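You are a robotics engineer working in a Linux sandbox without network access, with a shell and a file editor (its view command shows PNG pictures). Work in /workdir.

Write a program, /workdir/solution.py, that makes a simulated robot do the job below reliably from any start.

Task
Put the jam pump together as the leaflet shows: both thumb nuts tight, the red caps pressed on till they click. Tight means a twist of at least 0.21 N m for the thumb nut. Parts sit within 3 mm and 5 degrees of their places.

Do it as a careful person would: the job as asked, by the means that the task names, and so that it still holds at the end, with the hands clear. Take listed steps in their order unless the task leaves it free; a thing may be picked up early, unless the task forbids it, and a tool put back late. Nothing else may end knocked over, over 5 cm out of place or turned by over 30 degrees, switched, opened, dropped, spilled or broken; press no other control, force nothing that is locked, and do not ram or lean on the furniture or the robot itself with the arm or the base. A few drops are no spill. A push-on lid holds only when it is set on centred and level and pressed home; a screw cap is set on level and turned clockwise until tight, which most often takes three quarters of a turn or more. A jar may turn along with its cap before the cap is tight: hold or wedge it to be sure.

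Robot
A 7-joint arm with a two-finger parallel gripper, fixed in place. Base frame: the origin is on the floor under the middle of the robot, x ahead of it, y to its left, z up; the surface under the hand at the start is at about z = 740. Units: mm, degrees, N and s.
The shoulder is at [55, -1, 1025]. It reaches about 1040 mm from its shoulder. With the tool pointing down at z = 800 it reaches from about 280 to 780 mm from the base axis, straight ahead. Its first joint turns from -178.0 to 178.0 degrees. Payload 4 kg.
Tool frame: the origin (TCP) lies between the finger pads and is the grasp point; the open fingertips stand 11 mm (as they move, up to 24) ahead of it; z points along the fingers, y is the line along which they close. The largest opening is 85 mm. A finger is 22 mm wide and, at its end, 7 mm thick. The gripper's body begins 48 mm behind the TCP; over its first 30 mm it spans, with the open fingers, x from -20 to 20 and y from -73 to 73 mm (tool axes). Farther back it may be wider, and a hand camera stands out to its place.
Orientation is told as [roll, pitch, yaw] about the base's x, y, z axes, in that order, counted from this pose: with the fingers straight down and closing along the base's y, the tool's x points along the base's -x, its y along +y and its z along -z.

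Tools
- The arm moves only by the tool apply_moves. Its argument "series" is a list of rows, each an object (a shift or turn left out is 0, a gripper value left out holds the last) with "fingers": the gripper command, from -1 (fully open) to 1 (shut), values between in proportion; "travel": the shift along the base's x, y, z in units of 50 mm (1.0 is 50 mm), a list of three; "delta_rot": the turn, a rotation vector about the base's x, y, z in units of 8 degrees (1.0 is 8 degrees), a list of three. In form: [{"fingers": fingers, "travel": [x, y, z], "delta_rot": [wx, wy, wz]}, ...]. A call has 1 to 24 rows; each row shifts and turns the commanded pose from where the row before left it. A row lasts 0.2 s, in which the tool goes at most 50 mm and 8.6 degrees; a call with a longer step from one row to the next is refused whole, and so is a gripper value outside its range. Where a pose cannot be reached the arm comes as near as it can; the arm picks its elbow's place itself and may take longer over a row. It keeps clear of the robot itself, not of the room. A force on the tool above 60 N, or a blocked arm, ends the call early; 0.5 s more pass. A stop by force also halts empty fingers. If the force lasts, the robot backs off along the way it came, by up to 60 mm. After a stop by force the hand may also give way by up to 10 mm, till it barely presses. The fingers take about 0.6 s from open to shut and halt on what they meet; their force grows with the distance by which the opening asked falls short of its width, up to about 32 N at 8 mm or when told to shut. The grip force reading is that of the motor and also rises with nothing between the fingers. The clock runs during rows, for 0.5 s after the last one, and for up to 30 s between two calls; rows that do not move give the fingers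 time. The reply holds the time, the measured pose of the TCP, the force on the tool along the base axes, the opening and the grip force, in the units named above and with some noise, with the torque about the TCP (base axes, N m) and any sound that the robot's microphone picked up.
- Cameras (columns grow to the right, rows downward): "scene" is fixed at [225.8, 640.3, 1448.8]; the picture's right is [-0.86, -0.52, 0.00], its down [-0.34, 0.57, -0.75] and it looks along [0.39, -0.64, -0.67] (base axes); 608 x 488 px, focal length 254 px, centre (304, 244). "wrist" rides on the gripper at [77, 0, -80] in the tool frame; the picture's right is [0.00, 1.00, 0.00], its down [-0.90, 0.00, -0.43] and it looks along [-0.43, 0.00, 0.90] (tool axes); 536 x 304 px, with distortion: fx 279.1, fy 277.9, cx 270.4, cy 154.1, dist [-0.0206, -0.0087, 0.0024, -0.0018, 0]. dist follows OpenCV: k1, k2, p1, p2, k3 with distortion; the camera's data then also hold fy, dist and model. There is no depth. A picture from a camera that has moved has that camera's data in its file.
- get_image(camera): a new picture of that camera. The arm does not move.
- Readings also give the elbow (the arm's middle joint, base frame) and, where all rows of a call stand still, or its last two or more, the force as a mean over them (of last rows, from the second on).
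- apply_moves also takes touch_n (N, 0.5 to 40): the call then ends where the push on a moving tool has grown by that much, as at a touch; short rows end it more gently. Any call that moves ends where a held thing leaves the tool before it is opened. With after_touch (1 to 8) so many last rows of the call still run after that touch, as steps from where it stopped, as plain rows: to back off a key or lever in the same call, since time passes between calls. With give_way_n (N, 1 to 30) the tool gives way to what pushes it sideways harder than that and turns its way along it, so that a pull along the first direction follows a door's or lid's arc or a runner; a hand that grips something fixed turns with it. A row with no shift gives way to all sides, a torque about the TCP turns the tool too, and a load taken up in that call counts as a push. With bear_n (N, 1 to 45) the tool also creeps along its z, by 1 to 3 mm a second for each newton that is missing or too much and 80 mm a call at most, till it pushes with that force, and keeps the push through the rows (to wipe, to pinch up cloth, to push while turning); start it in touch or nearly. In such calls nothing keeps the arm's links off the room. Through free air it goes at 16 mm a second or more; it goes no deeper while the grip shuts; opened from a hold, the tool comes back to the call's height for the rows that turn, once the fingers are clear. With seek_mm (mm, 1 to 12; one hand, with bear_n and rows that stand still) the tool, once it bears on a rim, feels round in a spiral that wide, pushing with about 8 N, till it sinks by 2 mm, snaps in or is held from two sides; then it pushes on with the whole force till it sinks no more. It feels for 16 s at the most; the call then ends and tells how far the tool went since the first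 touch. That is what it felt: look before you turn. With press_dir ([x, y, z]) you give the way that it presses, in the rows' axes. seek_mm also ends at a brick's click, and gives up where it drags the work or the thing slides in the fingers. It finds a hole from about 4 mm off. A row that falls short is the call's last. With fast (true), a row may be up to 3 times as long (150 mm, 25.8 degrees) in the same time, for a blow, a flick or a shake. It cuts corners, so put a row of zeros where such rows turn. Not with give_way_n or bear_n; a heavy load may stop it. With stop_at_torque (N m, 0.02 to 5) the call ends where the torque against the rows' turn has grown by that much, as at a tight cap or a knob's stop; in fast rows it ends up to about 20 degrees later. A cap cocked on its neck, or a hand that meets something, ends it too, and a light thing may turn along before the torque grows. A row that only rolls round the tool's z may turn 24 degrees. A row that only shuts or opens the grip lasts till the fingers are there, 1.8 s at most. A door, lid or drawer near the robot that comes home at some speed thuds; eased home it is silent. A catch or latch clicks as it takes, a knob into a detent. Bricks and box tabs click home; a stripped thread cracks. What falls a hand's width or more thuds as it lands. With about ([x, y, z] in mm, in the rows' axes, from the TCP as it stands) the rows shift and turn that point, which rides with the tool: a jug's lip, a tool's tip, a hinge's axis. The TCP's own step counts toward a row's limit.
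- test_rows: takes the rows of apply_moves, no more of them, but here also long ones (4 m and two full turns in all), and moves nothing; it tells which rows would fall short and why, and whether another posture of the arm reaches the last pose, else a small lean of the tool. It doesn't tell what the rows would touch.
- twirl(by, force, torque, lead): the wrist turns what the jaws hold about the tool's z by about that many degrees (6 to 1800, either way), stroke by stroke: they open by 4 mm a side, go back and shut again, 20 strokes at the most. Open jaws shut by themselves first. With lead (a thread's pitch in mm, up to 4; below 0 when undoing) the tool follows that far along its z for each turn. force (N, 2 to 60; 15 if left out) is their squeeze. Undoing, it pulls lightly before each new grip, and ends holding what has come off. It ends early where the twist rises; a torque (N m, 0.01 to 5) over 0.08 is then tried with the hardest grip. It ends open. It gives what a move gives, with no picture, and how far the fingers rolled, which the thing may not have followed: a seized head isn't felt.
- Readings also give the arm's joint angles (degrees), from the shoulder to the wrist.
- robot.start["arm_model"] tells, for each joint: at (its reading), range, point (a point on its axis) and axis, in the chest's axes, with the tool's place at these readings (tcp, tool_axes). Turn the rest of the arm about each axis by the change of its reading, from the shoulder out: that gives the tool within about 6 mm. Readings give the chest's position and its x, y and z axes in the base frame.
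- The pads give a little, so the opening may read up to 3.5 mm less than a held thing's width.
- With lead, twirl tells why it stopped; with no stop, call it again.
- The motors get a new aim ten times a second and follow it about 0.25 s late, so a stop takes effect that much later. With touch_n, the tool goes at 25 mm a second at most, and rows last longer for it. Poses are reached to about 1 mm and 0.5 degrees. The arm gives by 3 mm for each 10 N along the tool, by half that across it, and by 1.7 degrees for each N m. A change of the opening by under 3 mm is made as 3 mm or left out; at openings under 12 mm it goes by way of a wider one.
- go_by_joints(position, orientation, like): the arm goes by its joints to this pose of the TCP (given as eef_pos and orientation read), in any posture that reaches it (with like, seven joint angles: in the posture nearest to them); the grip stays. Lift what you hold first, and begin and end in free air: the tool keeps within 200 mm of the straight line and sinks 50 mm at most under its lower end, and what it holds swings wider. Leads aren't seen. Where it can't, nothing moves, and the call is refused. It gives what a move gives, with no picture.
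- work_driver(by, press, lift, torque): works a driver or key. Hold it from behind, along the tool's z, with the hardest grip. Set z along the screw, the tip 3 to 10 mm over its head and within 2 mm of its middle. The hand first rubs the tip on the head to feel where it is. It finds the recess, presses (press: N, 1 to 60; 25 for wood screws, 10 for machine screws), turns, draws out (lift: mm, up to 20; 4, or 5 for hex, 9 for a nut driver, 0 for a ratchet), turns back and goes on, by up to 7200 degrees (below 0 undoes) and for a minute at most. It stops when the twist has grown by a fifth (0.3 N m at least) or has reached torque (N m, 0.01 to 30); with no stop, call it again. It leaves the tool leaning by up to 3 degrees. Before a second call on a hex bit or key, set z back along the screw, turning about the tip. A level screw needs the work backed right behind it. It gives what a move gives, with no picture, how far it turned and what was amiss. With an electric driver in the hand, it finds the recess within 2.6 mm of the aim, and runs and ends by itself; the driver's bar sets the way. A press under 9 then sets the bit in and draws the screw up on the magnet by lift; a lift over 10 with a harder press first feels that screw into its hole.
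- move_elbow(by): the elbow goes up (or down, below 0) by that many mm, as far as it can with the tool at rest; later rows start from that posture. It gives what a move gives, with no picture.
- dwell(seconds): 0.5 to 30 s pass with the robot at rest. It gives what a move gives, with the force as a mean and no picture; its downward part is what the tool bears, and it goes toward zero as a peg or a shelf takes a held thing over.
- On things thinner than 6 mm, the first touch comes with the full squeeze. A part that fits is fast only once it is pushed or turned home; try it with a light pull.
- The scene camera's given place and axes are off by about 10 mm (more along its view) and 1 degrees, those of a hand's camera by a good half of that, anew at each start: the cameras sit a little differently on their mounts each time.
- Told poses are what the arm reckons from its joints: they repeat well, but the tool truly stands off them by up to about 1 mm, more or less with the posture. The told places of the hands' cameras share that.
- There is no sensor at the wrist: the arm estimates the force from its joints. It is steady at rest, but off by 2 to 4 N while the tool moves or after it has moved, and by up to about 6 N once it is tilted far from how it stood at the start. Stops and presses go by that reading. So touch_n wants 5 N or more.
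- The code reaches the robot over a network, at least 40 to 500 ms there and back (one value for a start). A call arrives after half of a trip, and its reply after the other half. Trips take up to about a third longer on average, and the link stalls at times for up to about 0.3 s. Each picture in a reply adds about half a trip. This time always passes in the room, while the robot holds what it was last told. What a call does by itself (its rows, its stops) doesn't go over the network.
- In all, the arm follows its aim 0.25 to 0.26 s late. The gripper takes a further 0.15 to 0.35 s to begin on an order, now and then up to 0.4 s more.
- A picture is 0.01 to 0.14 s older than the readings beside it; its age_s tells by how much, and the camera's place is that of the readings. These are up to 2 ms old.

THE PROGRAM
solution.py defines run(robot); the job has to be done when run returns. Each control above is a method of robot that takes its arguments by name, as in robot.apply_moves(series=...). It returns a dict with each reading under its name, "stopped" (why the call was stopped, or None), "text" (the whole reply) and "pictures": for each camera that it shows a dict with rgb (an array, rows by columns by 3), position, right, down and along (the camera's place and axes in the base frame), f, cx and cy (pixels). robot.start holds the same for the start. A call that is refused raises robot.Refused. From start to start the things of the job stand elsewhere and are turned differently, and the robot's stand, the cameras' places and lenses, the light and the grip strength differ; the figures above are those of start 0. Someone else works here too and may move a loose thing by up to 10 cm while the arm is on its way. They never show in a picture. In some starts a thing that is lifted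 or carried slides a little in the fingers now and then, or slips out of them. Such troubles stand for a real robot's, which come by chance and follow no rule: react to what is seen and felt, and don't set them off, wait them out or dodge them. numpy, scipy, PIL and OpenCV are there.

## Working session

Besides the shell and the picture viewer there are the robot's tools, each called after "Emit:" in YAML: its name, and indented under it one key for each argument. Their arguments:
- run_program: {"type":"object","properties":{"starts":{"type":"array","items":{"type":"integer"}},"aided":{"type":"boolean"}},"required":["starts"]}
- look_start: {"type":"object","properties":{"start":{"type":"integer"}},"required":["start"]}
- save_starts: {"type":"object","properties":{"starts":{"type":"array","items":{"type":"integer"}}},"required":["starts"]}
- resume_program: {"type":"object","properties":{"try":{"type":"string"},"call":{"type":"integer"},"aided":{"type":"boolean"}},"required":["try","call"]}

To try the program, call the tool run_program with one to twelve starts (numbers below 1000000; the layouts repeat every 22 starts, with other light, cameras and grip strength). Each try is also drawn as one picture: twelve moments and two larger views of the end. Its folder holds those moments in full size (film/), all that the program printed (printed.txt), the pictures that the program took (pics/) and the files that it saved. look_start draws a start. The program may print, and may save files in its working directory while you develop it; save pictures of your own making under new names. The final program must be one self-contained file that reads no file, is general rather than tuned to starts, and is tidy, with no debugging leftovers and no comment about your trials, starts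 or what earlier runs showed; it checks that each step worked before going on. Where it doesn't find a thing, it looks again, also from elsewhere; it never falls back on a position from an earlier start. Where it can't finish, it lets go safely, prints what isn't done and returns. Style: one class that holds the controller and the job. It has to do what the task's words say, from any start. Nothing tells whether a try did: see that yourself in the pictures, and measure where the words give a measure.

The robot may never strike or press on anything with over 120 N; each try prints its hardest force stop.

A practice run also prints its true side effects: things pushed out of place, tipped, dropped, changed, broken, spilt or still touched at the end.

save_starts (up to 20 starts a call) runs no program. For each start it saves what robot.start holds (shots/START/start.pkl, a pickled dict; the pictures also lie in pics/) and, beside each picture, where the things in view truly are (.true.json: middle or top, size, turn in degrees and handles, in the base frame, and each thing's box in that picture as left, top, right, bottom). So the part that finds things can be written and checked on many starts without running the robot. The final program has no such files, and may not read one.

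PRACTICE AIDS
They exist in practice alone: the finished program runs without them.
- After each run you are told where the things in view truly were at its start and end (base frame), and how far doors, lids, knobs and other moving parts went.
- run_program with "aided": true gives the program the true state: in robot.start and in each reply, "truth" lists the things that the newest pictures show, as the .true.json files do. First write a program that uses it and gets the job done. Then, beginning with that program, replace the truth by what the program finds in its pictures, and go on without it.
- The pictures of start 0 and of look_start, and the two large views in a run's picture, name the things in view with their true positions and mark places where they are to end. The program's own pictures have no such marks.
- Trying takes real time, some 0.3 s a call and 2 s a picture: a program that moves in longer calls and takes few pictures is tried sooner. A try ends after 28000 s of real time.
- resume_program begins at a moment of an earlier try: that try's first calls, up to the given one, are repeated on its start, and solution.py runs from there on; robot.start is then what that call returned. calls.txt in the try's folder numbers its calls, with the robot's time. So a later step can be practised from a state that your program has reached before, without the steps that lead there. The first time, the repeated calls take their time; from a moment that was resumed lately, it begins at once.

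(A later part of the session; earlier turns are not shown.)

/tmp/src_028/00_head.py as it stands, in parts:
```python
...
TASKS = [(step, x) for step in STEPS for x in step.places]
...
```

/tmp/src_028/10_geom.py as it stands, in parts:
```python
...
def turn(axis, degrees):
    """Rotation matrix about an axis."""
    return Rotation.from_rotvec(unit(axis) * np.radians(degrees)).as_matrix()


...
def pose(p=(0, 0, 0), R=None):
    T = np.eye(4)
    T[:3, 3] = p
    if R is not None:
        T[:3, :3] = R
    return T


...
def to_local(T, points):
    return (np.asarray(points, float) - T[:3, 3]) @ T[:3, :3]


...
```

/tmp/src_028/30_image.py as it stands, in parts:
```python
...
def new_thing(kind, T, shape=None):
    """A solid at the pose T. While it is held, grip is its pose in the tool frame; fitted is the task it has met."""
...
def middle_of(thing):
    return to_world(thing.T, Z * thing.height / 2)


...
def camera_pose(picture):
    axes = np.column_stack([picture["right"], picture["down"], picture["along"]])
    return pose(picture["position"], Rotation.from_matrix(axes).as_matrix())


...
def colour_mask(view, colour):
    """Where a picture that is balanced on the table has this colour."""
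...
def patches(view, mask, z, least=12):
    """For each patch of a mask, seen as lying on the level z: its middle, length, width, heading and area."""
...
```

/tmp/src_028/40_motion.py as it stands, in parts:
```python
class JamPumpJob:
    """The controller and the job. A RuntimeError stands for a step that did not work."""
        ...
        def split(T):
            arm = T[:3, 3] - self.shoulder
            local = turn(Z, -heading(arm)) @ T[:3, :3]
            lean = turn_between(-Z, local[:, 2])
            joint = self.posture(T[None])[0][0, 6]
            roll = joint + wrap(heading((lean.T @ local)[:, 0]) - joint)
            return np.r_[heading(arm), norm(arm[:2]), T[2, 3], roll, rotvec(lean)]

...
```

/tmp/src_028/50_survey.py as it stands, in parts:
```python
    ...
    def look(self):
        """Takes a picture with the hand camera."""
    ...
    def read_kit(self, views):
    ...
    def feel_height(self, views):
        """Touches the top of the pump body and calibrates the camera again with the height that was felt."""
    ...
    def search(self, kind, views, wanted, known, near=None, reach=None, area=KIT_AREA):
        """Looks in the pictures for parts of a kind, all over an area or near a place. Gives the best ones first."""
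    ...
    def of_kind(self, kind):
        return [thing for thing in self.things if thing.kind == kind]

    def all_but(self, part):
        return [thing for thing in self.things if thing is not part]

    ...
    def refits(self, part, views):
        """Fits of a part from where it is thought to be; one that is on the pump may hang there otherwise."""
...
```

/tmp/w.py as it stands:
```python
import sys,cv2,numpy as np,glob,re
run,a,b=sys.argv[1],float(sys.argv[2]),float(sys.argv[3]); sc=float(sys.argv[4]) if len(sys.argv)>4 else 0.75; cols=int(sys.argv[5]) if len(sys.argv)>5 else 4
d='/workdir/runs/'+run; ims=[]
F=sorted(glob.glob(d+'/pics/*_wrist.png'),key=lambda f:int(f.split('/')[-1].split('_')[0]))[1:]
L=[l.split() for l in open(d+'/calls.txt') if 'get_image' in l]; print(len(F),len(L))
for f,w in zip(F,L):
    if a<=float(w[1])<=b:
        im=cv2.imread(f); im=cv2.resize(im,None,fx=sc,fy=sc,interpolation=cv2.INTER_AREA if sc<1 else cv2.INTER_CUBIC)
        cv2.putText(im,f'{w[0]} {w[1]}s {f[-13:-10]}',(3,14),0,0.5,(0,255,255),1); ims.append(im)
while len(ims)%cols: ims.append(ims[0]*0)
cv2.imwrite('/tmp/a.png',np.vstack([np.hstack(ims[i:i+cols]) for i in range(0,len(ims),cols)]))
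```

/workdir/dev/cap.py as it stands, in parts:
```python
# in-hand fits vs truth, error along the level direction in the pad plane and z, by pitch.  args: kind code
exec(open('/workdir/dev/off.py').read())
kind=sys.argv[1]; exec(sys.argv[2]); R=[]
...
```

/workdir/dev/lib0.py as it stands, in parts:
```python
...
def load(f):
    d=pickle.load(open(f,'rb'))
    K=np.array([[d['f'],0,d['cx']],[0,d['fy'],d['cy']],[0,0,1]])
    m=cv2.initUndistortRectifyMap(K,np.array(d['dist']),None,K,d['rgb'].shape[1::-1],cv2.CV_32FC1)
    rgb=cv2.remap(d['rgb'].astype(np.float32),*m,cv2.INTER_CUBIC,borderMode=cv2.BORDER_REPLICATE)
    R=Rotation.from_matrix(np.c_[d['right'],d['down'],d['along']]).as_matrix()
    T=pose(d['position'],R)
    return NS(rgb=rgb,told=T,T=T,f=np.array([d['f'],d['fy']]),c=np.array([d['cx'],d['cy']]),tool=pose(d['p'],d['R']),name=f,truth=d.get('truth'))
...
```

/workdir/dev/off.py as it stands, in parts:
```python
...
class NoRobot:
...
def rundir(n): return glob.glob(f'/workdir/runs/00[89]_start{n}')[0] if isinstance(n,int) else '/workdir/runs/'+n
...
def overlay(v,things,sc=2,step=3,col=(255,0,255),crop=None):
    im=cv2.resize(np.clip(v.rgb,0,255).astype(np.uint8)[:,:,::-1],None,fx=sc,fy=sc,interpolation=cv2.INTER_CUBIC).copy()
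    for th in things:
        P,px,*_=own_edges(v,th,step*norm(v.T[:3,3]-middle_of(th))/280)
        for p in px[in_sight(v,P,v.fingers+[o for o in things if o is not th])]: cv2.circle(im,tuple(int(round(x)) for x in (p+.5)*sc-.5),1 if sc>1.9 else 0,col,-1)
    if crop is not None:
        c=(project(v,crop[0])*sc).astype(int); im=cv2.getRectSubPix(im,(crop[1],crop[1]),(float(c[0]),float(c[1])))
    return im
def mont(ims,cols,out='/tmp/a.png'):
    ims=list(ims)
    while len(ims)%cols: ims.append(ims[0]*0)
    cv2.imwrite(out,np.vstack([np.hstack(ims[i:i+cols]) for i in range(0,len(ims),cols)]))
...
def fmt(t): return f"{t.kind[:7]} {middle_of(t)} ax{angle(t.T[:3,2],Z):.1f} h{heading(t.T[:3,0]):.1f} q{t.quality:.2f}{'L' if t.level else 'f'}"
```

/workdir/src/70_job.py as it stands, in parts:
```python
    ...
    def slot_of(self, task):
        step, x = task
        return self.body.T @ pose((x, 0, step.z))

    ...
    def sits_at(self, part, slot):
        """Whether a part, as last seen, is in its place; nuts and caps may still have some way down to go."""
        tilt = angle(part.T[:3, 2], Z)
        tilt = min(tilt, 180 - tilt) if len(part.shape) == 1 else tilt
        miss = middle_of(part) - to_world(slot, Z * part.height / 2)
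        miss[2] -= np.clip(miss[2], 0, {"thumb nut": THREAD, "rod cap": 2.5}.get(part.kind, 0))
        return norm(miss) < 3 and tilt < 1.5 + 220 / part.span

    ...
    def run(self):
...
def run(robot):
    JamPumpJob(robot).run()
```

View /tmp/a.png

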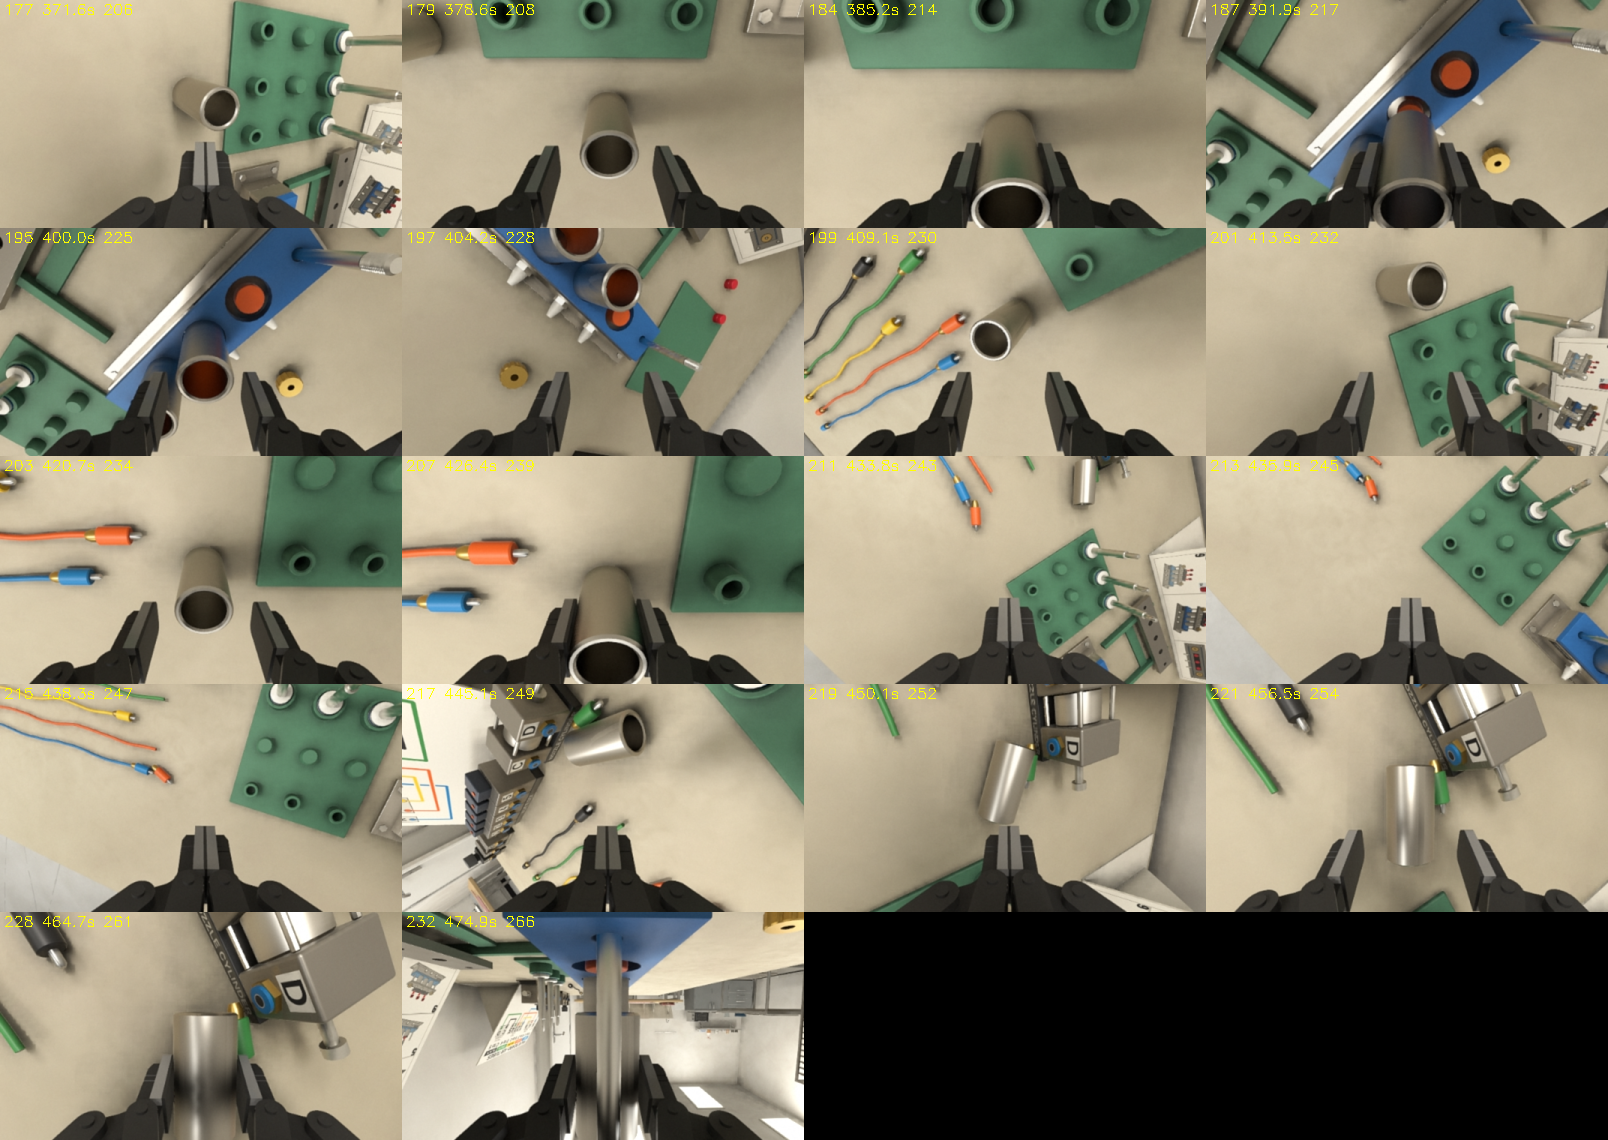

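Emit:
run_program:
  starts: [194,199,164,165,166,167,168,169,170,171,174,175]

```text
start 194: the program ran to its end; ended at 1238 s after 695 calls; force stops 0; side effects: none; picture: runs/029_start194/film.png
truly, at the start (base frame, mm): seat plate middle [626.0, 0.0, 759.0], turned -90.0 degrees; clamp plate middle [714.0, 0.0, 759.0], turned -90.0 degrees; yoke bar middle [686.0, -204.0, 752.0], turned 137.0 degrees; check valve middle [526.0, 398.0, 754.0], turned -119.0 degrees; cylinder middle [589.0, 171.0, 764.0], turned -17.0 degrees; piston middle [631.0, 310.0, 802.0], turned -90.0 degrees; check valve middle [578.0, 374.0, 754.0], turned -107.0 degrees; cylinder middle [387.0, 268.0, 775.0], turned 141.0 degrees; piston middle [631.0, 250.0, 802.0], turned -90.0 degrees; check valve middle [714.0, 315.0, 754.0], turned -13.0 degrees; cylinder middle [426.0, 123.0, 757.0], turned 86.0 degrees; piston middle [633.0, 191.0, 802.0], turned -87.0 degrees; rod cap middle [463.0, -314.0, 748.0], turned 158.0 degrees; rod cap middle [375.0, -51.0, 748.0], turned 43.0 degrees; rod cap middle [616.0, -391.0, 748.0], turned -175.0 degrees; thumb nut middle [493.0, -201.0, 753.0], turned 31.0 degrees
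truly, at the end (base frame, mm): seat plate middle [525.0, 0.0, 791.0], turned -90.0 degrees; clamp plate middle [525.0, 0.0, 861.0], turned -90.0 degrees; yoke bar middle [526.0, 1.0, 896.0], turned 90.0 degrees; cylinder middle [525.0, 1.0, 821.0], turned 143.0 degrees; cylinder middle [525.0, -50.0, 821.0], turned 171.0 degrees; cylinder middle [524.0, 52.0, 821.0], turned 105.0 degrees; rod cap middle [526.0, 1.0, 912.0], turned -16.0 degrees; rod cap middle [524.0, 51.0, 911.0], turned 74.0 degrees; rod cap middle [525.0, -50.0, 911.0], turned -145.0 degrees; thumb nut middle [525.0, 98.0, 876.0], turned -64.0 degrees; thumb nut middle [525.0, -98.0, 876.0], turned -104.0 degrees; plate rest middle [670.0, 0.0, 747.0], turned -90.0 degrees; parts board middle [597.0, -269.0, 743.0], turned -80.0 degrees; leaflet middle [866.0, -66.0, 873.0], turned -89.0 degrees; peg board middle [565.0, 250.0, 752.0], turned -90.0 degrees
While trying to fit a cylinder: the part slipped out of the fingers.
While trying to fit a thumb nut: the part slipped out of the fingers.
The jam pump is together, the nuts are tight and the caps have clicked.

start 199: the program ran to its end; ended at 1179 s after 652 calls; force stops 0; side effects: none; picture: runs/029_start199/film.png
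truly, at the start (base frame, mm): seat plate middle [676.0, -200.0, 759.0], turned -90.0 degrees; clamp plate middle [764.0, -200.0, 759.0], turned -90.0 degrees; yoke bar middle [799.0, -476.0, 750.0], turned 37.0 degrees; check valve middle [750.0, 94.0, 754.0], turned -101.0 degrees; cylinder middle [454.0, -171.0, 775.0], turned -155.0 degrees; piston middle [662.0, 135.0, 802.0], turned -84.0 degrees; check valve middle [451.0, -46.0, 754.0], turned -102.0 degrees; cylinder middle [758.0, -10.0, 775.0], turned -110.0 degrees; piston middle [668.0, 75.0, 802.0], turned -84.0 degrees; check valve middle [485.0, -232.0, 754.0], turned 147.0 degrees; cylinder middle [811.0, 73.0, 775.0], turned 77.0 degrees; piston middle [674.0, 16.0, 802.0], turned -84.0 degrees; rod cap middle [438.0, -501.0, 748.0], turned 43.0 degrees; rod cap middle [621.0, -551.0, 748.0], turned -135.0 degrees; rod cap middle [688.0, -337.0, 748.0], turned 0.0 degrees; thumb nut middle [394.0, -357.0, 750.0], turned -18.0 degrees
truly, at the end (base frame, mm): seat plate middle [575.0, -200.0, 791.0], turned -90.0 degrees; clamp plate middle [576.0, -201.0, 861.0], turned -90.0 degrees; yoke bar middle [576.0, -200.0, 896.0], turned -90.0 degrees; cylinder middle [575.0, -150.0, 821.0], turned -125.0 degrees; cylinder middle [575.0, -200.0, 821.0], turned -80.0 degrees; cylinder middle [575.0, -250.0, 821.0], turned -13.0 degrees; rod cap middle [576.0, -200.0, 911.0], turned 74.0 degrees; rod cap middle [576.0, -250.0, 911.0], turned -120.0 degrees; rod cap middle [575.0, -150.0, 911.0], turned 16.0 degrees; thumb nut middle [575.0, -102.0, 876.0], turned -6.0 degrees; thumb nut middle [575.0, -298.0, 876.0], turned -41.0 degrees; plate rest middle [720.0, -200.0, 747.0], turned -90.0 degrees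; parts board middle [663.0, -445.0, 743.0], turned -91.0 degrees; leaflet middle [924.0, -200.0, 873.0], turned -90.0 degrees
The jam pump is together, the nuts are tight and the caps have clicked.

start 164: the program ran to its end; ended at 1188 s after 635 calls; force stops 0; side effects: none; picture: runs/029_start164/film.png
truly, at the start (base frame, mm): seat plate middle [398.0, -565.0, 759.0], turned -139.0 degrees; clamp plate middle [455.0, -631.0, 759.0], turned -139.0 degrees; yoke bar middle [-10.0, -717.0, 746.0], turned -108.0 degrees; check valve middle [712.0, -444.0, 754.0], turned -127.0 degrees; cylinder middle [398.0, -185.0, 775.0], turned 127.0 degrees; piston middle [630.0, -333.0, 802.0], turned -135.0 degrees; check valve middle [469.0, -94.0, 754.0], turned -19.0 degrees; cylinder middle [430.0, -382.0, 781.0], turned 131.0 degrees; piston middle [588.0, -376.0, 802.0], turned -135.0 degrees; check valve middle [559.0, -482.0, 754.0], turned -50.0 degrees; cylinder middle [361.0, -333.0, 775.0], turned -59.0 degrees; piston middle [545.0, -418.0, 802.0], turned -135.0 degrees; rod cap middle [273.0, -402.0, 748.0], turned 124.0 degrees; rod cap middle [318.0, -830.0, 748.0], turned -170.0 degrees; thumb nut middle [141.0, -590.0, 756.0], turned 82.0 degrees; thumb nut middle [271.0, -712.0, 756.0], turned -57.0 degrees
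truly, at the end (base frame, mm): seat plate middle [336.0, -478.0, 791.0], turned -135.0 degrees; clamp plate middle [336.0, -478.0, 861.0], turned -135.0 degrees; yoke bar middle [337.0, -479.0, 896.0], turned -135.0 degrees; cylinder middle [300.0, -513.0, 821.0], turned 97.0 degrees; cylinder middle [335.0, -478.0, 821.0], turned 117.0 degrees; cylinder middle [372.0, -443.0, 821.0], turned -28.0 degrees; rod cap middle [372.0, -443.0, 911.0], turned 124.0 degrees; rod cap middle [301.0, -513.0, 911.0], turned -141.0 degrees; rod cap middle [336.0, -478.0, 911.0], turned 176.0 degrees; thumb nut middle [405.0, -408.0, 876.0], turned 90.0 degrees; thumb nut middle [266.0, -547.0, 876.0], turned -85.0 degrees; plate rest middle [427.0, -598.0, 747.0], turned -139.0 degrees; parts board middle [190.0, -663.0, 743.0], turned -140.0 degrees; leaflet middle [582.0, -724.0, 873.0], turned -135.0 degrees; peg board middle [541.0, -329.0, 752.0], turned -135.0 degrees
The jam pump is together, the nuts are tight and the caps have clicked.

start 165: the program ran to its end; ended at 1375 s after 782 calls; force stops 0; side effects: none; picture: runs/029_start165/film.png
truly, at the start (base frame, mm): seat plate middle [478.0, -478.0, 759.0], turned -135.0 degrees; clamp plate middle [540.0, -540.0, 759.0], turned -135.0 degrees; yoke bar middle [201.0, -515.0, 749.0], turned 33.0 degrees; check valve middle [528.0, -116.0, 754.0], turned -150.0 degrees; cylinder middle [564.0, -27.0, 775.0], turned -25.0 degrees; piston middle [701.0, -262.0, 802.0], turned -135.0 degrees; check valve middle [652.0, -108.0, 754.0], turned 52.0 degrees; cylinder middle [808.0, -355.0, 775.0], turned 84.0 degrees; piston middle [658.0, -305.0, 802.0], turned -135.0 degrees; check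 valve middle [432.0, -270.0, 754.0], turned 25.0 degrees; cylinder middle [484.0, -189.0, 758.0], turned 37.0 degrees; piston middle [616.0, -347.0, 802.0], turned -135.0 degrees; rod cap middle [334.0, -353.0, 748.0], turned 25.0 degrees; rod cap middle [240.0, -339.0, 748.0], turned 175.0 degrees; rod cap middle [299.0, -556.0, 754.0], turned -44.0 degrees; thumb nut middle [356.0, -558.0, 750.0], turned -48.0 degrees
truly, at the end (base frame, mm): seat plate middle [406.0, -406.0, 791.0], turned -135.0 degrees; clamp plate middle [406.0, -407.0, 861.0], turned -135.0 degrees; yoke bar middle [407.0, -408.0, 896.0], turned 45.0 degrees; cylinder middle [372.0, -441.0, 821.0], turned -55.0 degrees; cylinder middle [406.0, -406.0, 821.0], turned 130.0 degrees; cylinder middle [441.0, -371.0, 821.0], turned -84.0 degrees; rod cap middle [442.0, -372.0, 911.0], turned 40.0 degrees; rod cap middle [406.0, -407.0, 912.0], turned -168.0 degrees; rod cap middle [371.0, -442.0, 911.0], turned -33.0 degrees; thumb nut middle [476.0, -337.0, 876.0], turned -60.0 degrees; thumb nut middle [337.0, -476.0, 876.0], turned -89.0 degrees; plate rest middle [509.0, -509.0, 747.0], turned -135.0 degrees; parts board middle [263.0, -621.0, 743.0], turned -135.0 degrees; leaflet middle [653.0, -653.0, 873.0], turned -135.0 degrees; peg board middle [612.0, -258.0, 752.0], turned -135.0 degrees
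While trying to fit a seat plate: the part slipped out of the fingers.
While trying to fit a thumb nut: the part slipped out of the fingers.
While trying to fit a yoke bar: the part is no longer where it was.
While trying to fit a yoke bar: the part is no longer where it was.
The jam pump is together, the nuts are tight and the caps have clicked.

start 166: the program ran to its end; ended at 1158 s after 428 calls; force stops 0; side effects: none; picture: runs/029_start166/film.png
truly, at the start (base frame, mm): seat plate middle [619.0, 119.0, 759.0], turned -90.0 degrees; clamp plate middle [707.0, 118.0, 759.0], turned -90.0 degrees; yoke bar middle [467.0, -107.0, 752.0], turned -48.0 degrees; check valve middle [586.0, 386.0, 760.0], turned -157.0 degrees; cylinder middle [486.0, 466.0, 775.0], turned -59.0 degrees; piston middle [631.0, 410.0, 802.0], turned -90.0 degrees; check valve middle [692.0, 304.0, 754.0], turned 120.0 degrees; cylinder middle [364.0, 196.0, 775.0], turned 40.0 degrees; piston middle [631.0, 350.0, 802.0], turned -90.0 degrees; check valve middle [543.0, 330.0, 760.0], turned 89.0 degrees; cylinder middle [383.0, 296.0, 775.0], turned -133.0 degrees; piston middle [631.0, 290.0, 802.0], turned -90.0 degrees; rod cap middle [372.0, 62.0, 748.0], turned -37.0 degrees; rod cap middle [401.0, -266.0, 748.0], turned 143.0 degrees; rod cap middle [489.0, -207.0, 754.0], turned 39.0 degrees; thumb nut middle [753.0, -121.0, 750.0], turned -34.0 degrees
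truly, at the end (base frame, mm): seat plate middle [524.0, 101.0, 791.0], turned -90.0 degrees; clamp plate middle [707.0, 118.0, 759.0], turned -90.0 degrees; yoke bar middle [467.0, -107.0, 752.0], turned -48.0 degrees; check valve middle [586.0, 386.0, 760.0], turned -157.0 degrees; cylinder middle [486.0, 466.0, 775.0], turned -59.0 degrees; piston middle [631.0, 410.0, 802.0], turned -90.0 degrees; check valve middle [692.0, 304.0, 754.0], turned 120.0 degrees; cylinder middle [364.0, 196.0, 775.0], turned 40.0 degrees; piston middle [631.0, 350.0, 802.0], turned -90.0 degrees; check valve middle [524.0, 151.0, 784.0], turned 100.0 degrees; cylinder middle [383.0, 296.0, 775.0], turned -133.0 degrees; piston middle [631.0, 290.0, 802.0], turned -90.0 degrees; rod cap middle [372.0, 62.0, 748.0], turned -37.0 degrees; rod cap middle [401.0, -266.0, 748.0], turned 143.0 degrees; rod cap middle [489.0, -207.0, 754.0], turned 39.0 degrees; thumb nut middle [753.0, -121.0, 750.0], turned -34.0 degrees
While trying to fit a check valve: the part is not seen in its place.
Stopped: it was not possible to fit a check valve. Not fitted: check valve, check valve, check valve, cylinder, cylinder, cylinder, piston, piston, piston, clamp plate, thumb nut, thumb nut, yoke bar, rod cap, rod cap, rod cap.

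start 167: the program ran to its end; ended at 771 s after 401 calls; force stops 0; side effects: wj pump nut1 is still touched; picture: runs/029_start167/film.png
truly, at the start (base frame, mm): seat plate middle [626.0, 150.0, 759.0], turned -90.0 degrees; clamp plate middle [714.0, 150.0, 759.0], turned -90.0 degrees; yoke bar middle [751.0, -160.0, 749.0], turned -20.0 degrees; check valve middle [516.0, 533.0, 754.0], turned 82.0 degrees; cylinder middle [412.0, 468.0, 781.0], turned 126.0 degrees; piston middle [549.0, 469.0, 802.0], turned -89.0 degrees; check valve middle [699.0, 346.0, 754.0], turned 27.0 degrees; cylinder middle [348.0, 115.0, 775.0], turned 165.0 degrees; piston middle [550.0, 409.0, 802.0], turned -89.0 degrees; check valve middle [571.0, 259.0, 754.0], turned -25.0 degrees; cylinder middle [422.0, 205.0, 775.0], turned -16.0 degrees; piston middle [551.0, 349.0, 802.0], turned -89.0 degrees; rod cap middle [674.0, -37.0, 754.0], turned 137.0 degrees; rod cap middle [394.0, -105.0, 748.0], turned 104.0 degrees; rod cap middle [543.0, -227.0, 748.0], turned 167.0 degrees; thumb nut middle [410.0, 60.0, 750.0], turned -157.0 degrees
truly, at the end (base frame, mm): seat plate middle [525.0, 150.0, 791.0], turned -90.0 degrees; clamp plate middle [526.0, 151.0, 861.0], turned -90.0 degrees; yoke bar middle [751.0, -160.0, 749.0], turned -20.0 degrees; cylinder middle [525.0, 100.0, 821.0], turned 37.0 degrees; piston middle [526.0, 100.0, 854.0], turned -118.0 degrees; cylinder middle [525.0, 150.0, 821.0], turned 165.0 degrees; piston middle [525.0, 150.0, 854.0], turned -105.0 degrees; cylinder middle [527.0, 200.0, 821.0], turned -17.0 degrees; piston middle [526.0, 200.0, 854.0], turned -104.0 degrees; rod cap middle [674.0, -37.0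, 754.0], turned 137.0 degrees; rod cap middle [394.0, -105.0, 748.0], turned 104.0 degrees; rod cap middle [543.0, -227.0, 748.0], turned 167.0 degrees; thumb nut middle [417.0, -240.0, 755.0], turned 146.0 degrees; thumb nut middle [148.0, -20.0, 754.0], turned -151.0 degrees; parts board middle [607.0, -102.0, 743.0], turned -95.0 degrees
While trying to fit a thumb nut: the part slipped out of the fingers.
While trying to fit a thumb nut: the part slipped out of the fingers.
Stopped: no thumb nut can be found. Not fitted: thumb nut, thumb nut, yoke bar, rod cap, rod cap, rod cap.

start 168: the program ran to its end; ended at 1280 s after 658 calls; force stops 0; side effects: none; picture: runs/029_start168/film.png
truly, at the start (base frame, mm): seat plate middle [120.0, -632.0, 759.0], turned 177.0 degrees; clamp plate middle [116.0, -720.0, 759.0], turned 177.0 degrees; yoke bar middle [-243.0, -516.0, 746.0], turned -126.0 degrees; check valve middle [366.0, -402.0, 754.0], turned 138.0 degrees; cylinder middle [423.0, -539.0, 781.0], turned 96.0 degrees; piston middle [460.0, -631.0, 802.0], turned -180.0 degrees; check valve middle [506.0, -370.0, 754.0], turned 106.0 degrees; cylinder middle [297.0, -726.0, 775.0], turned 87.0 degrees; piston middle [400.0, -631.0, 802.0], turned -180.0 degrees; check valve middle [534.0, -571.0, 754.0], turned 77.0 degrees; cylinder middle [422.0, -706.0, 775.0], turned -173.0 degrees; piston middle [340.0, -631.0, 802.0], turned -180.0 degrees; rod cap middle [213.0, -444.0, 748.0], turned -52.0 degrees; rod cap middle [-26.0, -492.0, 754.0], turned 50.0 degrees; rod cap middle [-196.0, -680.0, 748.0], turned -161.0 degrees; thumb nut middle [112.0, -328.0, 750.0], turned 29.0 degrees
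truly, at the end (base frame, mm): seat plate middle [151.0, -526.0, 791.0], turned 180.0 degrees; clamp plate middle [150.0, -525.0, 861.0], turned -180.0 degrees; yoke bar middle [150.0, -525.0, 896.0], turned 0.0 degrees; cylinder middle [150.0, -527.0, 821.0], turned 111.0 degrees; cylinder middle [200.0, -527.0, 821.0], turned 105.0 degrees; cylinder middle [100.0, -526.0, 821.0], turned -134.0 degrees; rod cap middle [200.0, -525.0, 911.0], turned -67.0 degrees; rod cap middle [150.0, -526.0, 911.0], turned 81.0 degrees; rod cap middle [100.0, -526.0, 911.0], turned -131.0 degrees; thumb nut middle [52.0, -525.0, 876.0], turned 103.0 degrees; thumb nut middle [248.0, -525.0, 876.0], turned 3.0 degrees; plate rest middle [118.0, -676.0, 747.0], turned 177.0 degrees; parts board middle [-100.0, -565.0, 743.0], turned -180.0 degrees; leaflet middle [150.0, -874.0, 873.0], turned 180.0 degrees; peg board middle [400.0, -565.0, 752.0], turned -180.0 degrees
While trying to fit a thumb nut: the part slipped out of the fingers.
The jam pump is together, the nuts are tight and the caps have clicked.

start 169: the program ran to its end; ended at 1326 s after 643 calls; force stops 0; side effects: none; picture: runs/029_start169/film.png
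truly, at the start (base frame, mm): seat plate middle [441.0, -513.0, 759.0], turned -139.0 degrees; clamp plate middle [499.0, -579.0, 759.0], turned -139.0 degrees; yoke bar middle [322.0, -732.0, 751.0], turned -169.0 degrees; check valve middle [720.0, -242.0, 754.0], turned 108.0 degrees; cylinder middle [654.0, -200.0, 757.0], turned 136.0 degrees; piston middle [666.0, -312.0, 802.0], turned -134.0 degrees; check valve middle [292.0, -226.0, 754.0], turned -164.0 degrees; cylinder middle [535.0, -352.0, 781.0], turned 45.0 degrees; piston middle [624.0, -355.0, 802.0], turned -134.0 degrees; check valve middle [690.0, -414.0, 754.0], turned -134.0 degrees; cylinder middle [599.0, -127.0, 775.0], turned 91.0 degrees; piston middle [582.0, -398.0, 802.0], turned -134.0 degrees; rod cap middle [346.0, -631.0, 748.0], turned -75.0 degrees; rod cap middle [314.0, -321.0, 748.0], turned -168.0 degrees; thumb nut middle [305.0, -405.0, 750.0], turned -39.0 degrees; thumb nut middle [147.0, -473.0, 750.0], turned -8.0 degrees
truly, at the end (base frame, mm): seat plate middle [371.0, -443.0, 791.0], turned -135.0 degrees; clamp plate middle [371.0, -442.0, 861.0], turned -135.0 degrees; yoke bar middle [372.0, -443.0, 896.0], turned -135.0 degrees; cylinder middle [337.0, -477.0, 821.0], turned -30.0 degrees; cylinder middle [407.0, -408.0, 821.0], turned 15.0 degrees; cylinder middle [371.0, -444.0, 821.0], turned 0.0 degrees; rod cap middle [336.0, -477.0, 911.0], turned -17.0 degrees; rod cap middle [371.0, -443.0, 912.0], turned -61.0 degrees; rod cap middle [407.0, -408.0, 911.0], turned -168.0 degrees; thumb nut middle [440.0, -373.0, 876.0], turned -44.0 degrees; thumb nut middle [302.0, -511.0, 876.0], turned -36.0 degrees; plate rest middle [470.0, -546.0, 747.0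], turned -139.0 degrees; parts board middle [223.0, -681.0, 743.0], turned -123.0 degrees; leaflet middle [618.0, -689.0, 873.0], turned -135.0 degrees; peg board middle [577.0, -309.0, 752.0], turned -134.0 degrees
The jam pump is together, the nuts are tight and the caps have clicked.

start 170: the program ran to its end; ended at 1192 s after 657 calls; force stops 0; side effects: none; picture: runs/029_start170/film.png
truly, at the start (base frame, mm): seat plate middle [622.0, 53.0, 759.0], turned -92.0 degrees; clamp plate middle [710.0, 51.0, 759.0], turned -92.0 degrees; yoke bar middle [734.0, -164.0, 746.0], turned -95.0 degrees; check valve middle [717.0, 360.0, 754.0], turned -61.0 degrees; cylinder middle [369.0, 18.0, 775.0], turned 3.0 degrees; piston middle [612.0, 363.0, 802.0], turned -89.0 degrees; check valve middle [678.0, 262.0, 754.0], turned 106.0 degrees; cylinder middle [554.0, 438.0, 775.0], turned -83.0 degrees; piston middle [613.0, 303.0, 802.0], turned -89.0 degrees; check valve middle [416.0, 81.0, 754.0], turned 71.0 degrees; cylinder middle [404.0, 415.0, 775.0], turned 48.0 degrees; piston middle [614.0, 243.0, 802.0], turned -89.0 degrees; rod cap middle [415.0, -108.0, 748.0], turned -174.0 degrees; rod cap middle [517.0, -172.0, 754.0], turned 148.0 degrees; thumb nut middle [399.0, -62.0, 750.0], turned 27.0 degrees
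truly, at the end (base frame, mm): seat plate middle [525.0, 49.0, 791.0], turned -90.0 degrees; clamp plate middle [525.0, 50.0, 861.0], turned -90.0 degrees; yoke bar middle [526.0, 50.0, 896.0], turned -90.0 degrees; cylinder middle [526.0, 100.0, 821.0], turned 17.0 degrees; cylinder middle [526.0, -1.0, 821.0], turned -128.0 degrees; cylinder middle [525.0, 50.0, 821.0], turned -15.0 degrees; rod cap middle [526.0, 101.0, 911.0], turned -143.0 degrees; rod cap middle [526.0, 50.0, 911.0], turned 178.0 degrees; rod cap middle [526.0, -1.0, 912.0], turned 55.0 degrees; thumb nut middle [525.0, 148.0, 876.0], turned 5.0 degrees; thumb nut middle [525.0, -48.0, 876.0], turned -113.0 degrees; plate rest middle [666.0, 52.0, 747.0], turned -92.0 degrees; parts board middle [565.0, -200.0, 743.0], turned -90.0 degrees; leaflet middle [874.0, 50.0, 873.0], turned -90.0 degrees; peg board middle [547.0, 302.0, 752.0], turned -89.0 degrees
While trying to fit a cylinder: the part slipped out of the fingers.
The jam pump is together, the nuts are tight and the caps have clicked.

start 171: the program ran to its end; ended at 874 s after 364 calls; force stops 0; side effects: none; picture: runs/029_start171/film.png
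truly, at the start (base frame, mm): seat plate middle [690.0, -115.0, 759.0], turned -92.0 degrees; clamp plate middle [770.0, -108.0, 759.0], turned -86.0 degrees; yoke bar middle [612.0, -414.0, 751.0], turned -88.0 degrees; check valve middle [669.0, 277.0, 754.0], turned 24.0 degrees; cylinder middle [481.0, 132.0, 775.0], turned -127.0 degrees; piston middle [681.0, 210.0, 802.0], turned -90.0 degrees; check valve middle [542.0, 286.0, 754.0], turned -103.0 degrees; cylinder middle [650.0, 15.0, 757.0], turned -2.0 degrees; piston middle [681.0, 150.0, 802.0], turned -90.0 degrees; check valve middle [845.0, 203.0, 754.0], turned 44.0 degrees; cylinder middle [407.0, 10.0, 775.0], turned 136.0 degrees; piston middle [681.0, 90.0, 802.0], turned -90.0 degrees; rod cap middle [468.0, -117.0, 748.0], turned 130.0 degrees; rod cap middle [484.0, -205.0, 748.0], turned -163.0 degrees; rod cap middle [788.0, -393.0, 748.0], turned -42.0 degrees; thumb nut middle [683.0, -265.0, 750.0], turned 118.0 degrees
truly, at the end (base frame, mm): seat plate middle [575.0, -99.0, 791.0], turned -90.0 degrees; clamp plate middle [575.0, -100.0, 861.0], turned -90.0 degrees; yoke bar middle [612.0, -414.0, 751.0], turned -88.0 degrees; cylinder middle [575.0, -150.0, 821.0], turned -157.0 degrees; cylinder middle [575.0, -99.0, 821.0], turned -60.0 degrees; piston middle [576.0, -99.0, 854.0], turned -120.0 degrees; cylinder middle [576.0, -50.0, 821.0], turned 136.0 degrees; piston middle [576.0, -50.0, 854.0], turned -105.0 degrees; rod cap middle [788.0, -393.0, 748.0], turned -42.0 degrees; thumb nut middle [683.0, -265.0, 750.0], turned 118.0 degrees; thumb nut middle [615.0, -260.0, 750.0], turned -167.0 degrees; leaflet middle [924.0, -100.0, 873.0], turned -90.0 degrees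; plate rest middle [726.0, -111.0, 747.0], turned -86.0 degrees
While trying to fit a clamp plate: the part is stuck.
Stopped: no clamp plate can be found. Not fitted: clamp plate, thumb nut, thumb nut, yoke bar, rod cap, rod cap, rod cap.

start 174: the program ran to its end; ended at 1422 s after 681 calls; force stops 0; side effects: none; picture: runs/029_start174/film.png
truly, at the start (base frame, mm): seat plate middle [549.0, -407.0, 759.0], turned -135.0 degrees; clamp plate middle [611.0, -470.0, 759.0], turned -135.0 degrees; yoke bar middle [193.0, -613.0, 746.0], turned 102.0 degrees; check valve middle [635.0, -14.0, 754.0], turned 33.0 degrees; cylinder middle [498.0, -75.0, 775.0], turned -147.0 degrees; piston middle [771.0, -192.0, 802.0], turned -135.0 degrees; check valve middle [561.0, -165.0, 751.0], turned -123.0 degrees; cylinder middle [780.0, -85.0, 775.0], turned -110.0 degrees; piston middle [729.0, -234.0, 802.0], turned -135.0 degrees; cylinder middle [773.0, -330.0, 775.0], turned 164.0 degrees; piston middle [687.0, -277.0, 802.0], turned -135.0 degrees; rod cap middle [458.0, -219.0, 748.0], turned 171.0 degrees; rod cap middle [428.0, -578.0, 754.0], turned -6.0 degrees; rod cap middle [308.0, -365.0, 748.0], turned 44.0 degrees; thumb nut middle [264.0, -332.0, 750.0], turned 8.0 degrees; thumb nut middle [191.0, -368.0, 750.0], turned 8.0 degrees
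truly, at the end (base frame, mm): seat plate middle [477.0, -336.0, 791.0], turned -135.0 degrees; clamp plate middle [477.0, -336.0, 861.0], turned -135.0 degrees; yoke bar middle [478.0, -337.0, 896.0], turned -135.0 degrees; cylinder middle [512.0, -300.0, 821.0], turned -146.0 degrees; cylinder middle [442.0, -373.0, 821.0], turned -168.0 degrees; cylinder middle [477.0, -336.0, 821.0], turned 165.0 degrees; rod cap middle [513.0, -301.0, 912.0], turned 171.0 degrees; rod cap middle [442.0, -372.0, 911.0], turned 9.0 degrees; rod cap middle [477.0, -336.0, 911.0], turned 60.0 degrees; thumb nut middle [547.0, -267.0, 876.0], turned 2.0 degrees; thumb nut middle [408.0, -405.0, 876.0], turned 11.0 degrees; plate rest middle [580.0, -438.0, 747.0], turned -135.0 degrees; parts board middle [384.0, -591.0, 743.0], turned -144.0 degrees; leaflet middle [727.0, -576.0, 873.0], turned -135.0 degrees; peg board middle [682.0, -188.0, 752.0], turned -135.0 degrees
While trying to fit a thumb nut: the part slipped out of the fingers.
The jam pump is together, the nuts are tight and the caps have clicked.

start 175: the program ran to its end; ended at 1402 s after 720 calls; force stops 0; side effects: none; picture: runs/029_start175/film.png
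truly, at the start (base frame, mm): seat plate middle [681.0, 11.0, 759.0], turned -93.0 degrees; clamp plate middle [769.0, 7.0, 759.0], turned -93.0 degrees; yoke bar middle [758.0, -290.0, 750.0], turned -145.0 degrees; check valve middle [634.0, 135.0, 751.0], turned 93.0 degrees; cylinder middle [352.0, 194.0, 775.0], turned -137.0 degrees; piston middle [681.0, 310.0, 802.0], turned -90.0 degrees; check valve middle [753.0, 172.0, 754.0], turned -102.0 degrees; cylinder middle [799.0, 370.0, 775.0], turned 24.0 degrees; piston middle [681.0, 250.0, 802.0], turned -90.0 degrees; check valve middle [773.0, 296.0, 754.0], turned 57.0 degrees; cylinder middle [578.0, 185.0, 781.0], turned -123.0 degrees; piston middle [681.0, 190.0, 802.0], turned -90.0 degrees; rod cap middle [672.0, -215.0, 754.0], turned 111.0 degrees; rod cap middle [493.0, -359.0, 748.0], turned -163.0 degrees; thumb nut middle [443.0, -254.0, 750.0], turned 34.0 degrees; thumb nut middle [717.0, -376.0, 750.0], turned -86.0 degrees
truly, at the end (base frame, mm): seat plate middle [575.0, -1.0, 791.0], turned -90.0 degrees; clamp plate middle [575.0, 0.0, 861.0], turned -90.0 degrees; yoke bar middle [575.0, 0.0, 896.0], turned -90.0 degrees; cylinder middle [575.0, -1.0, 821.0], turned -123.0 degrees; cylinder middle [575.0, -50.0, 821.0], turned -130.0 degrees; cylinder middle [575.0, 49.0, 821.0], turned -108.0 degrees; rod cap middle [575.0, 49.0, 911.0], turned 126.0 degrees; rod cap middle [575.0, -51.0, 912.0], turned -96.0 degrees; rod cap middle [575.0, -1.0, 911.0], turned -117.0 degrees; thumb nut middle [575.0, 98.0, 876.0], turned 36.0 degrees; thumb nut middle [575.0, -98.0, 876.0], turned -88.0 degrees; plate rest middle [725.0, 9.0, 747.0], turned -93.0 degrees; parts board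 middle [629.0, -250.0, 743.0], turned -90.0 degrees; leaflet middle [924.0, 0.0, 873.0], turned -90.0 degrees; peg board middle [615.0, 250.0, 752.0], turned -90.0 degrees
While trying to fit a check valve: the part is no longer where it was.
While trying to fit a cylinder: the fingers met something on their way in.
While trying to fit a cylinder: the fingers met something on their way in.
While trying to fit a cylinder: the fingers met something on their way in.
While trying to fit a cylinder: the fingers met something on their way in.
While trying to fit a cylinder: the fingers met something on their way in.
While trying to fit a cylinder: the fingers met something on their way in.
While trying to fit a cylinder: the fingers met something on their way in.
The jam pump is together, the nuts are tight and the caps have clicked.
```

```bash
cd /workdir; python3 /tmp/w.py 029_start166 125 225
```

```text
125 125
```

View /tmp/a.png

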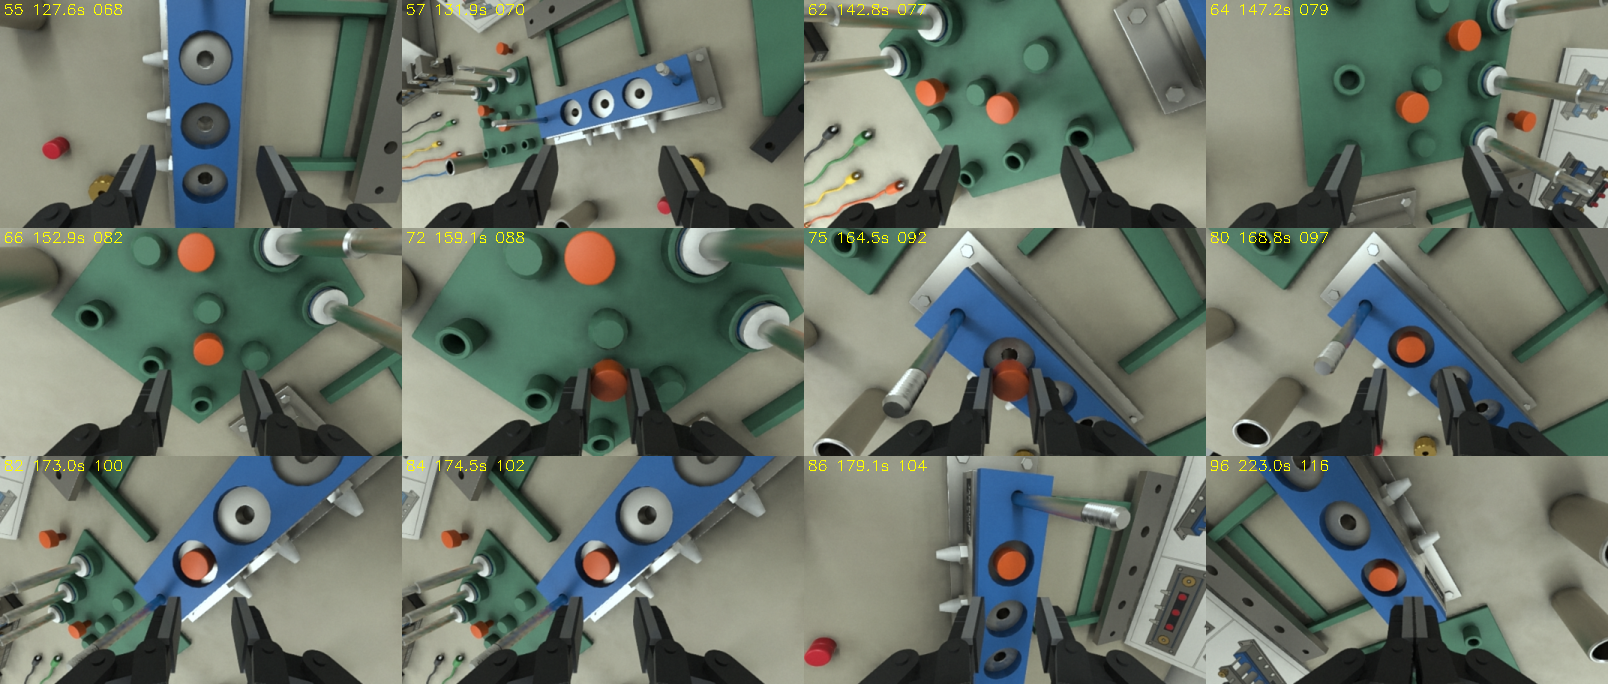

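Emit:
save_starts:
  starts: [166,167,171,175]

```text
shots/166: start.pkl, pics/000_scene.true.json, pics/000_wrist.true.json
shots/167: start.pkl, pics/000_scene.true.json, pics/000_wrist.true.json
shots/171: start.pkl, pics/000_scene.true.json, pics/000_wrist.true.json
shots/175: start.pkl, pics/000_scene.true.json, pics/000_wrist.true.json
```

```bash
cd /workdir && cat > dev/rep.py <<'EOF'
exec(open('/workdir/dev/off.py').read())
import json,os
def pic(j,n,gap=0):
    f=f'{j.dir}/pics/{n:03d}_wrist'; P=json.load(open(f+'.json')); P['rgb']=cv2.imread(f+'.png')[:,:,::-1].copy()
    j.tool=camera_pose(P)@inv(j.told_mount); j.aim=j.tool.copy(); j.gap=j.opening=gap
    j.robot.get_image=lambda camera:dict(pictures=dict(wrist=P)); return j.look()
def rebuilt(run):
    r=NoRobot(); r.start=pickle.load(open(f'/workdir/shots/{run.split("start")[1]}/start.pkl','rb')); j=JamPumpJob(r); j.dir=rundir(run)
    j.N=sorted(int(f.split('/')[-1].split('_')[0]) for f in glob.glob(j.dir+'/pics/*_wrist.png'))[1:]
    V=[pic(j,n) for n in j.N[:9]]; view=V[0]
    for patch in patches(view, colour_mask(view, "blue"), j.table + 24):
        if 200 < patch.length < 260 and 42 < patch.width < 75:
            R = turn(Z, patch.heading); R = R if R[:, 1] @ (patch.middle - j.shoulder) > 0 else turn(Z, 180) @ R
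            j.station = pose(np.r_[patch.middle[:2], j.table], R); break
    j.read_kit(V); print('table',j.table); j.feel=lambda *a:740-j.table; j.feel_height(V); del j.feel
    return j,V
EOF
cat > /tmp/t6.py <<'EOF'
exec(open('/workdir/dev/rep.py').read())
j,V=rebuilt('029_start166'); print(fmt(j.body),(inv(j.told_mount)@j.mount)[:3,3])
s=j.of_kind('seat plate')[0]; s.T=j.slot_of(TASKS[0]); s.fitted=TASKS[0]
slot=j.slot_of(TASKS[1]); p=new_thing('check valve',slot.copy()); j.things.append(p); ims=[]
for ns in ((97,100),(102,104)):
    views=[pic(j,n,31) for n in ns]
    F=j.refits(p,views)
    if ns[0]==102: F+=j.search(p.kind,views,1,j.all_but(p),middle_of(p),22)
    for f in F: print(fmt(f),to_local(slot,f.T[:3,3]),j.sits_at(f,slot))
    b=max(F,key=lambda f:f.quality); print()
    for v in views: ims+=[overlay(v,[p,j.body,s],4,crop=(middle_of(p),380)),overlay(v,[b],4,crop=(middle_of(p),380))]
mont(ims,4)
EOF
python3 /tmp/t6.py
```

```text
table 738.8023133992443
body [524.16 100.66 810.  ] ax0.0 h-90.1 q0.58L [-7.76  3.91 -2.48]
check v [524.16 151.1  785.99] ax1.5 h-90.1 q0.05f [-0.09 -0.19  2.15] True
check v [524.39 152.08 783.85] ax0.0 h-90.1 q0.06L [-1.43  0.16  0.  ] True
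check v [524.07 150.46 786.92] ax2.0 h-90.1 q0.05f [ 0.67 -0.25  3.08] False

check v [524.13 150.8  786.38] ax1.7 h-90.1 q0.00f [ 0.25 -0.19  2.54] True
check v [524.5  152.25 783.85] ax0.0 h-90.1 q0.06L [-1.59  0.27  0.  ] True
check v [524.08 150.56 786.7 ] ax1.9 h-90.1 q-0.00f [ 0.54 -0.27  2.86] True
check v [524.51 152.46 784.05] ax0.0 h0.0 q0.07L [-1.8   0.28  0.2 ] True
```

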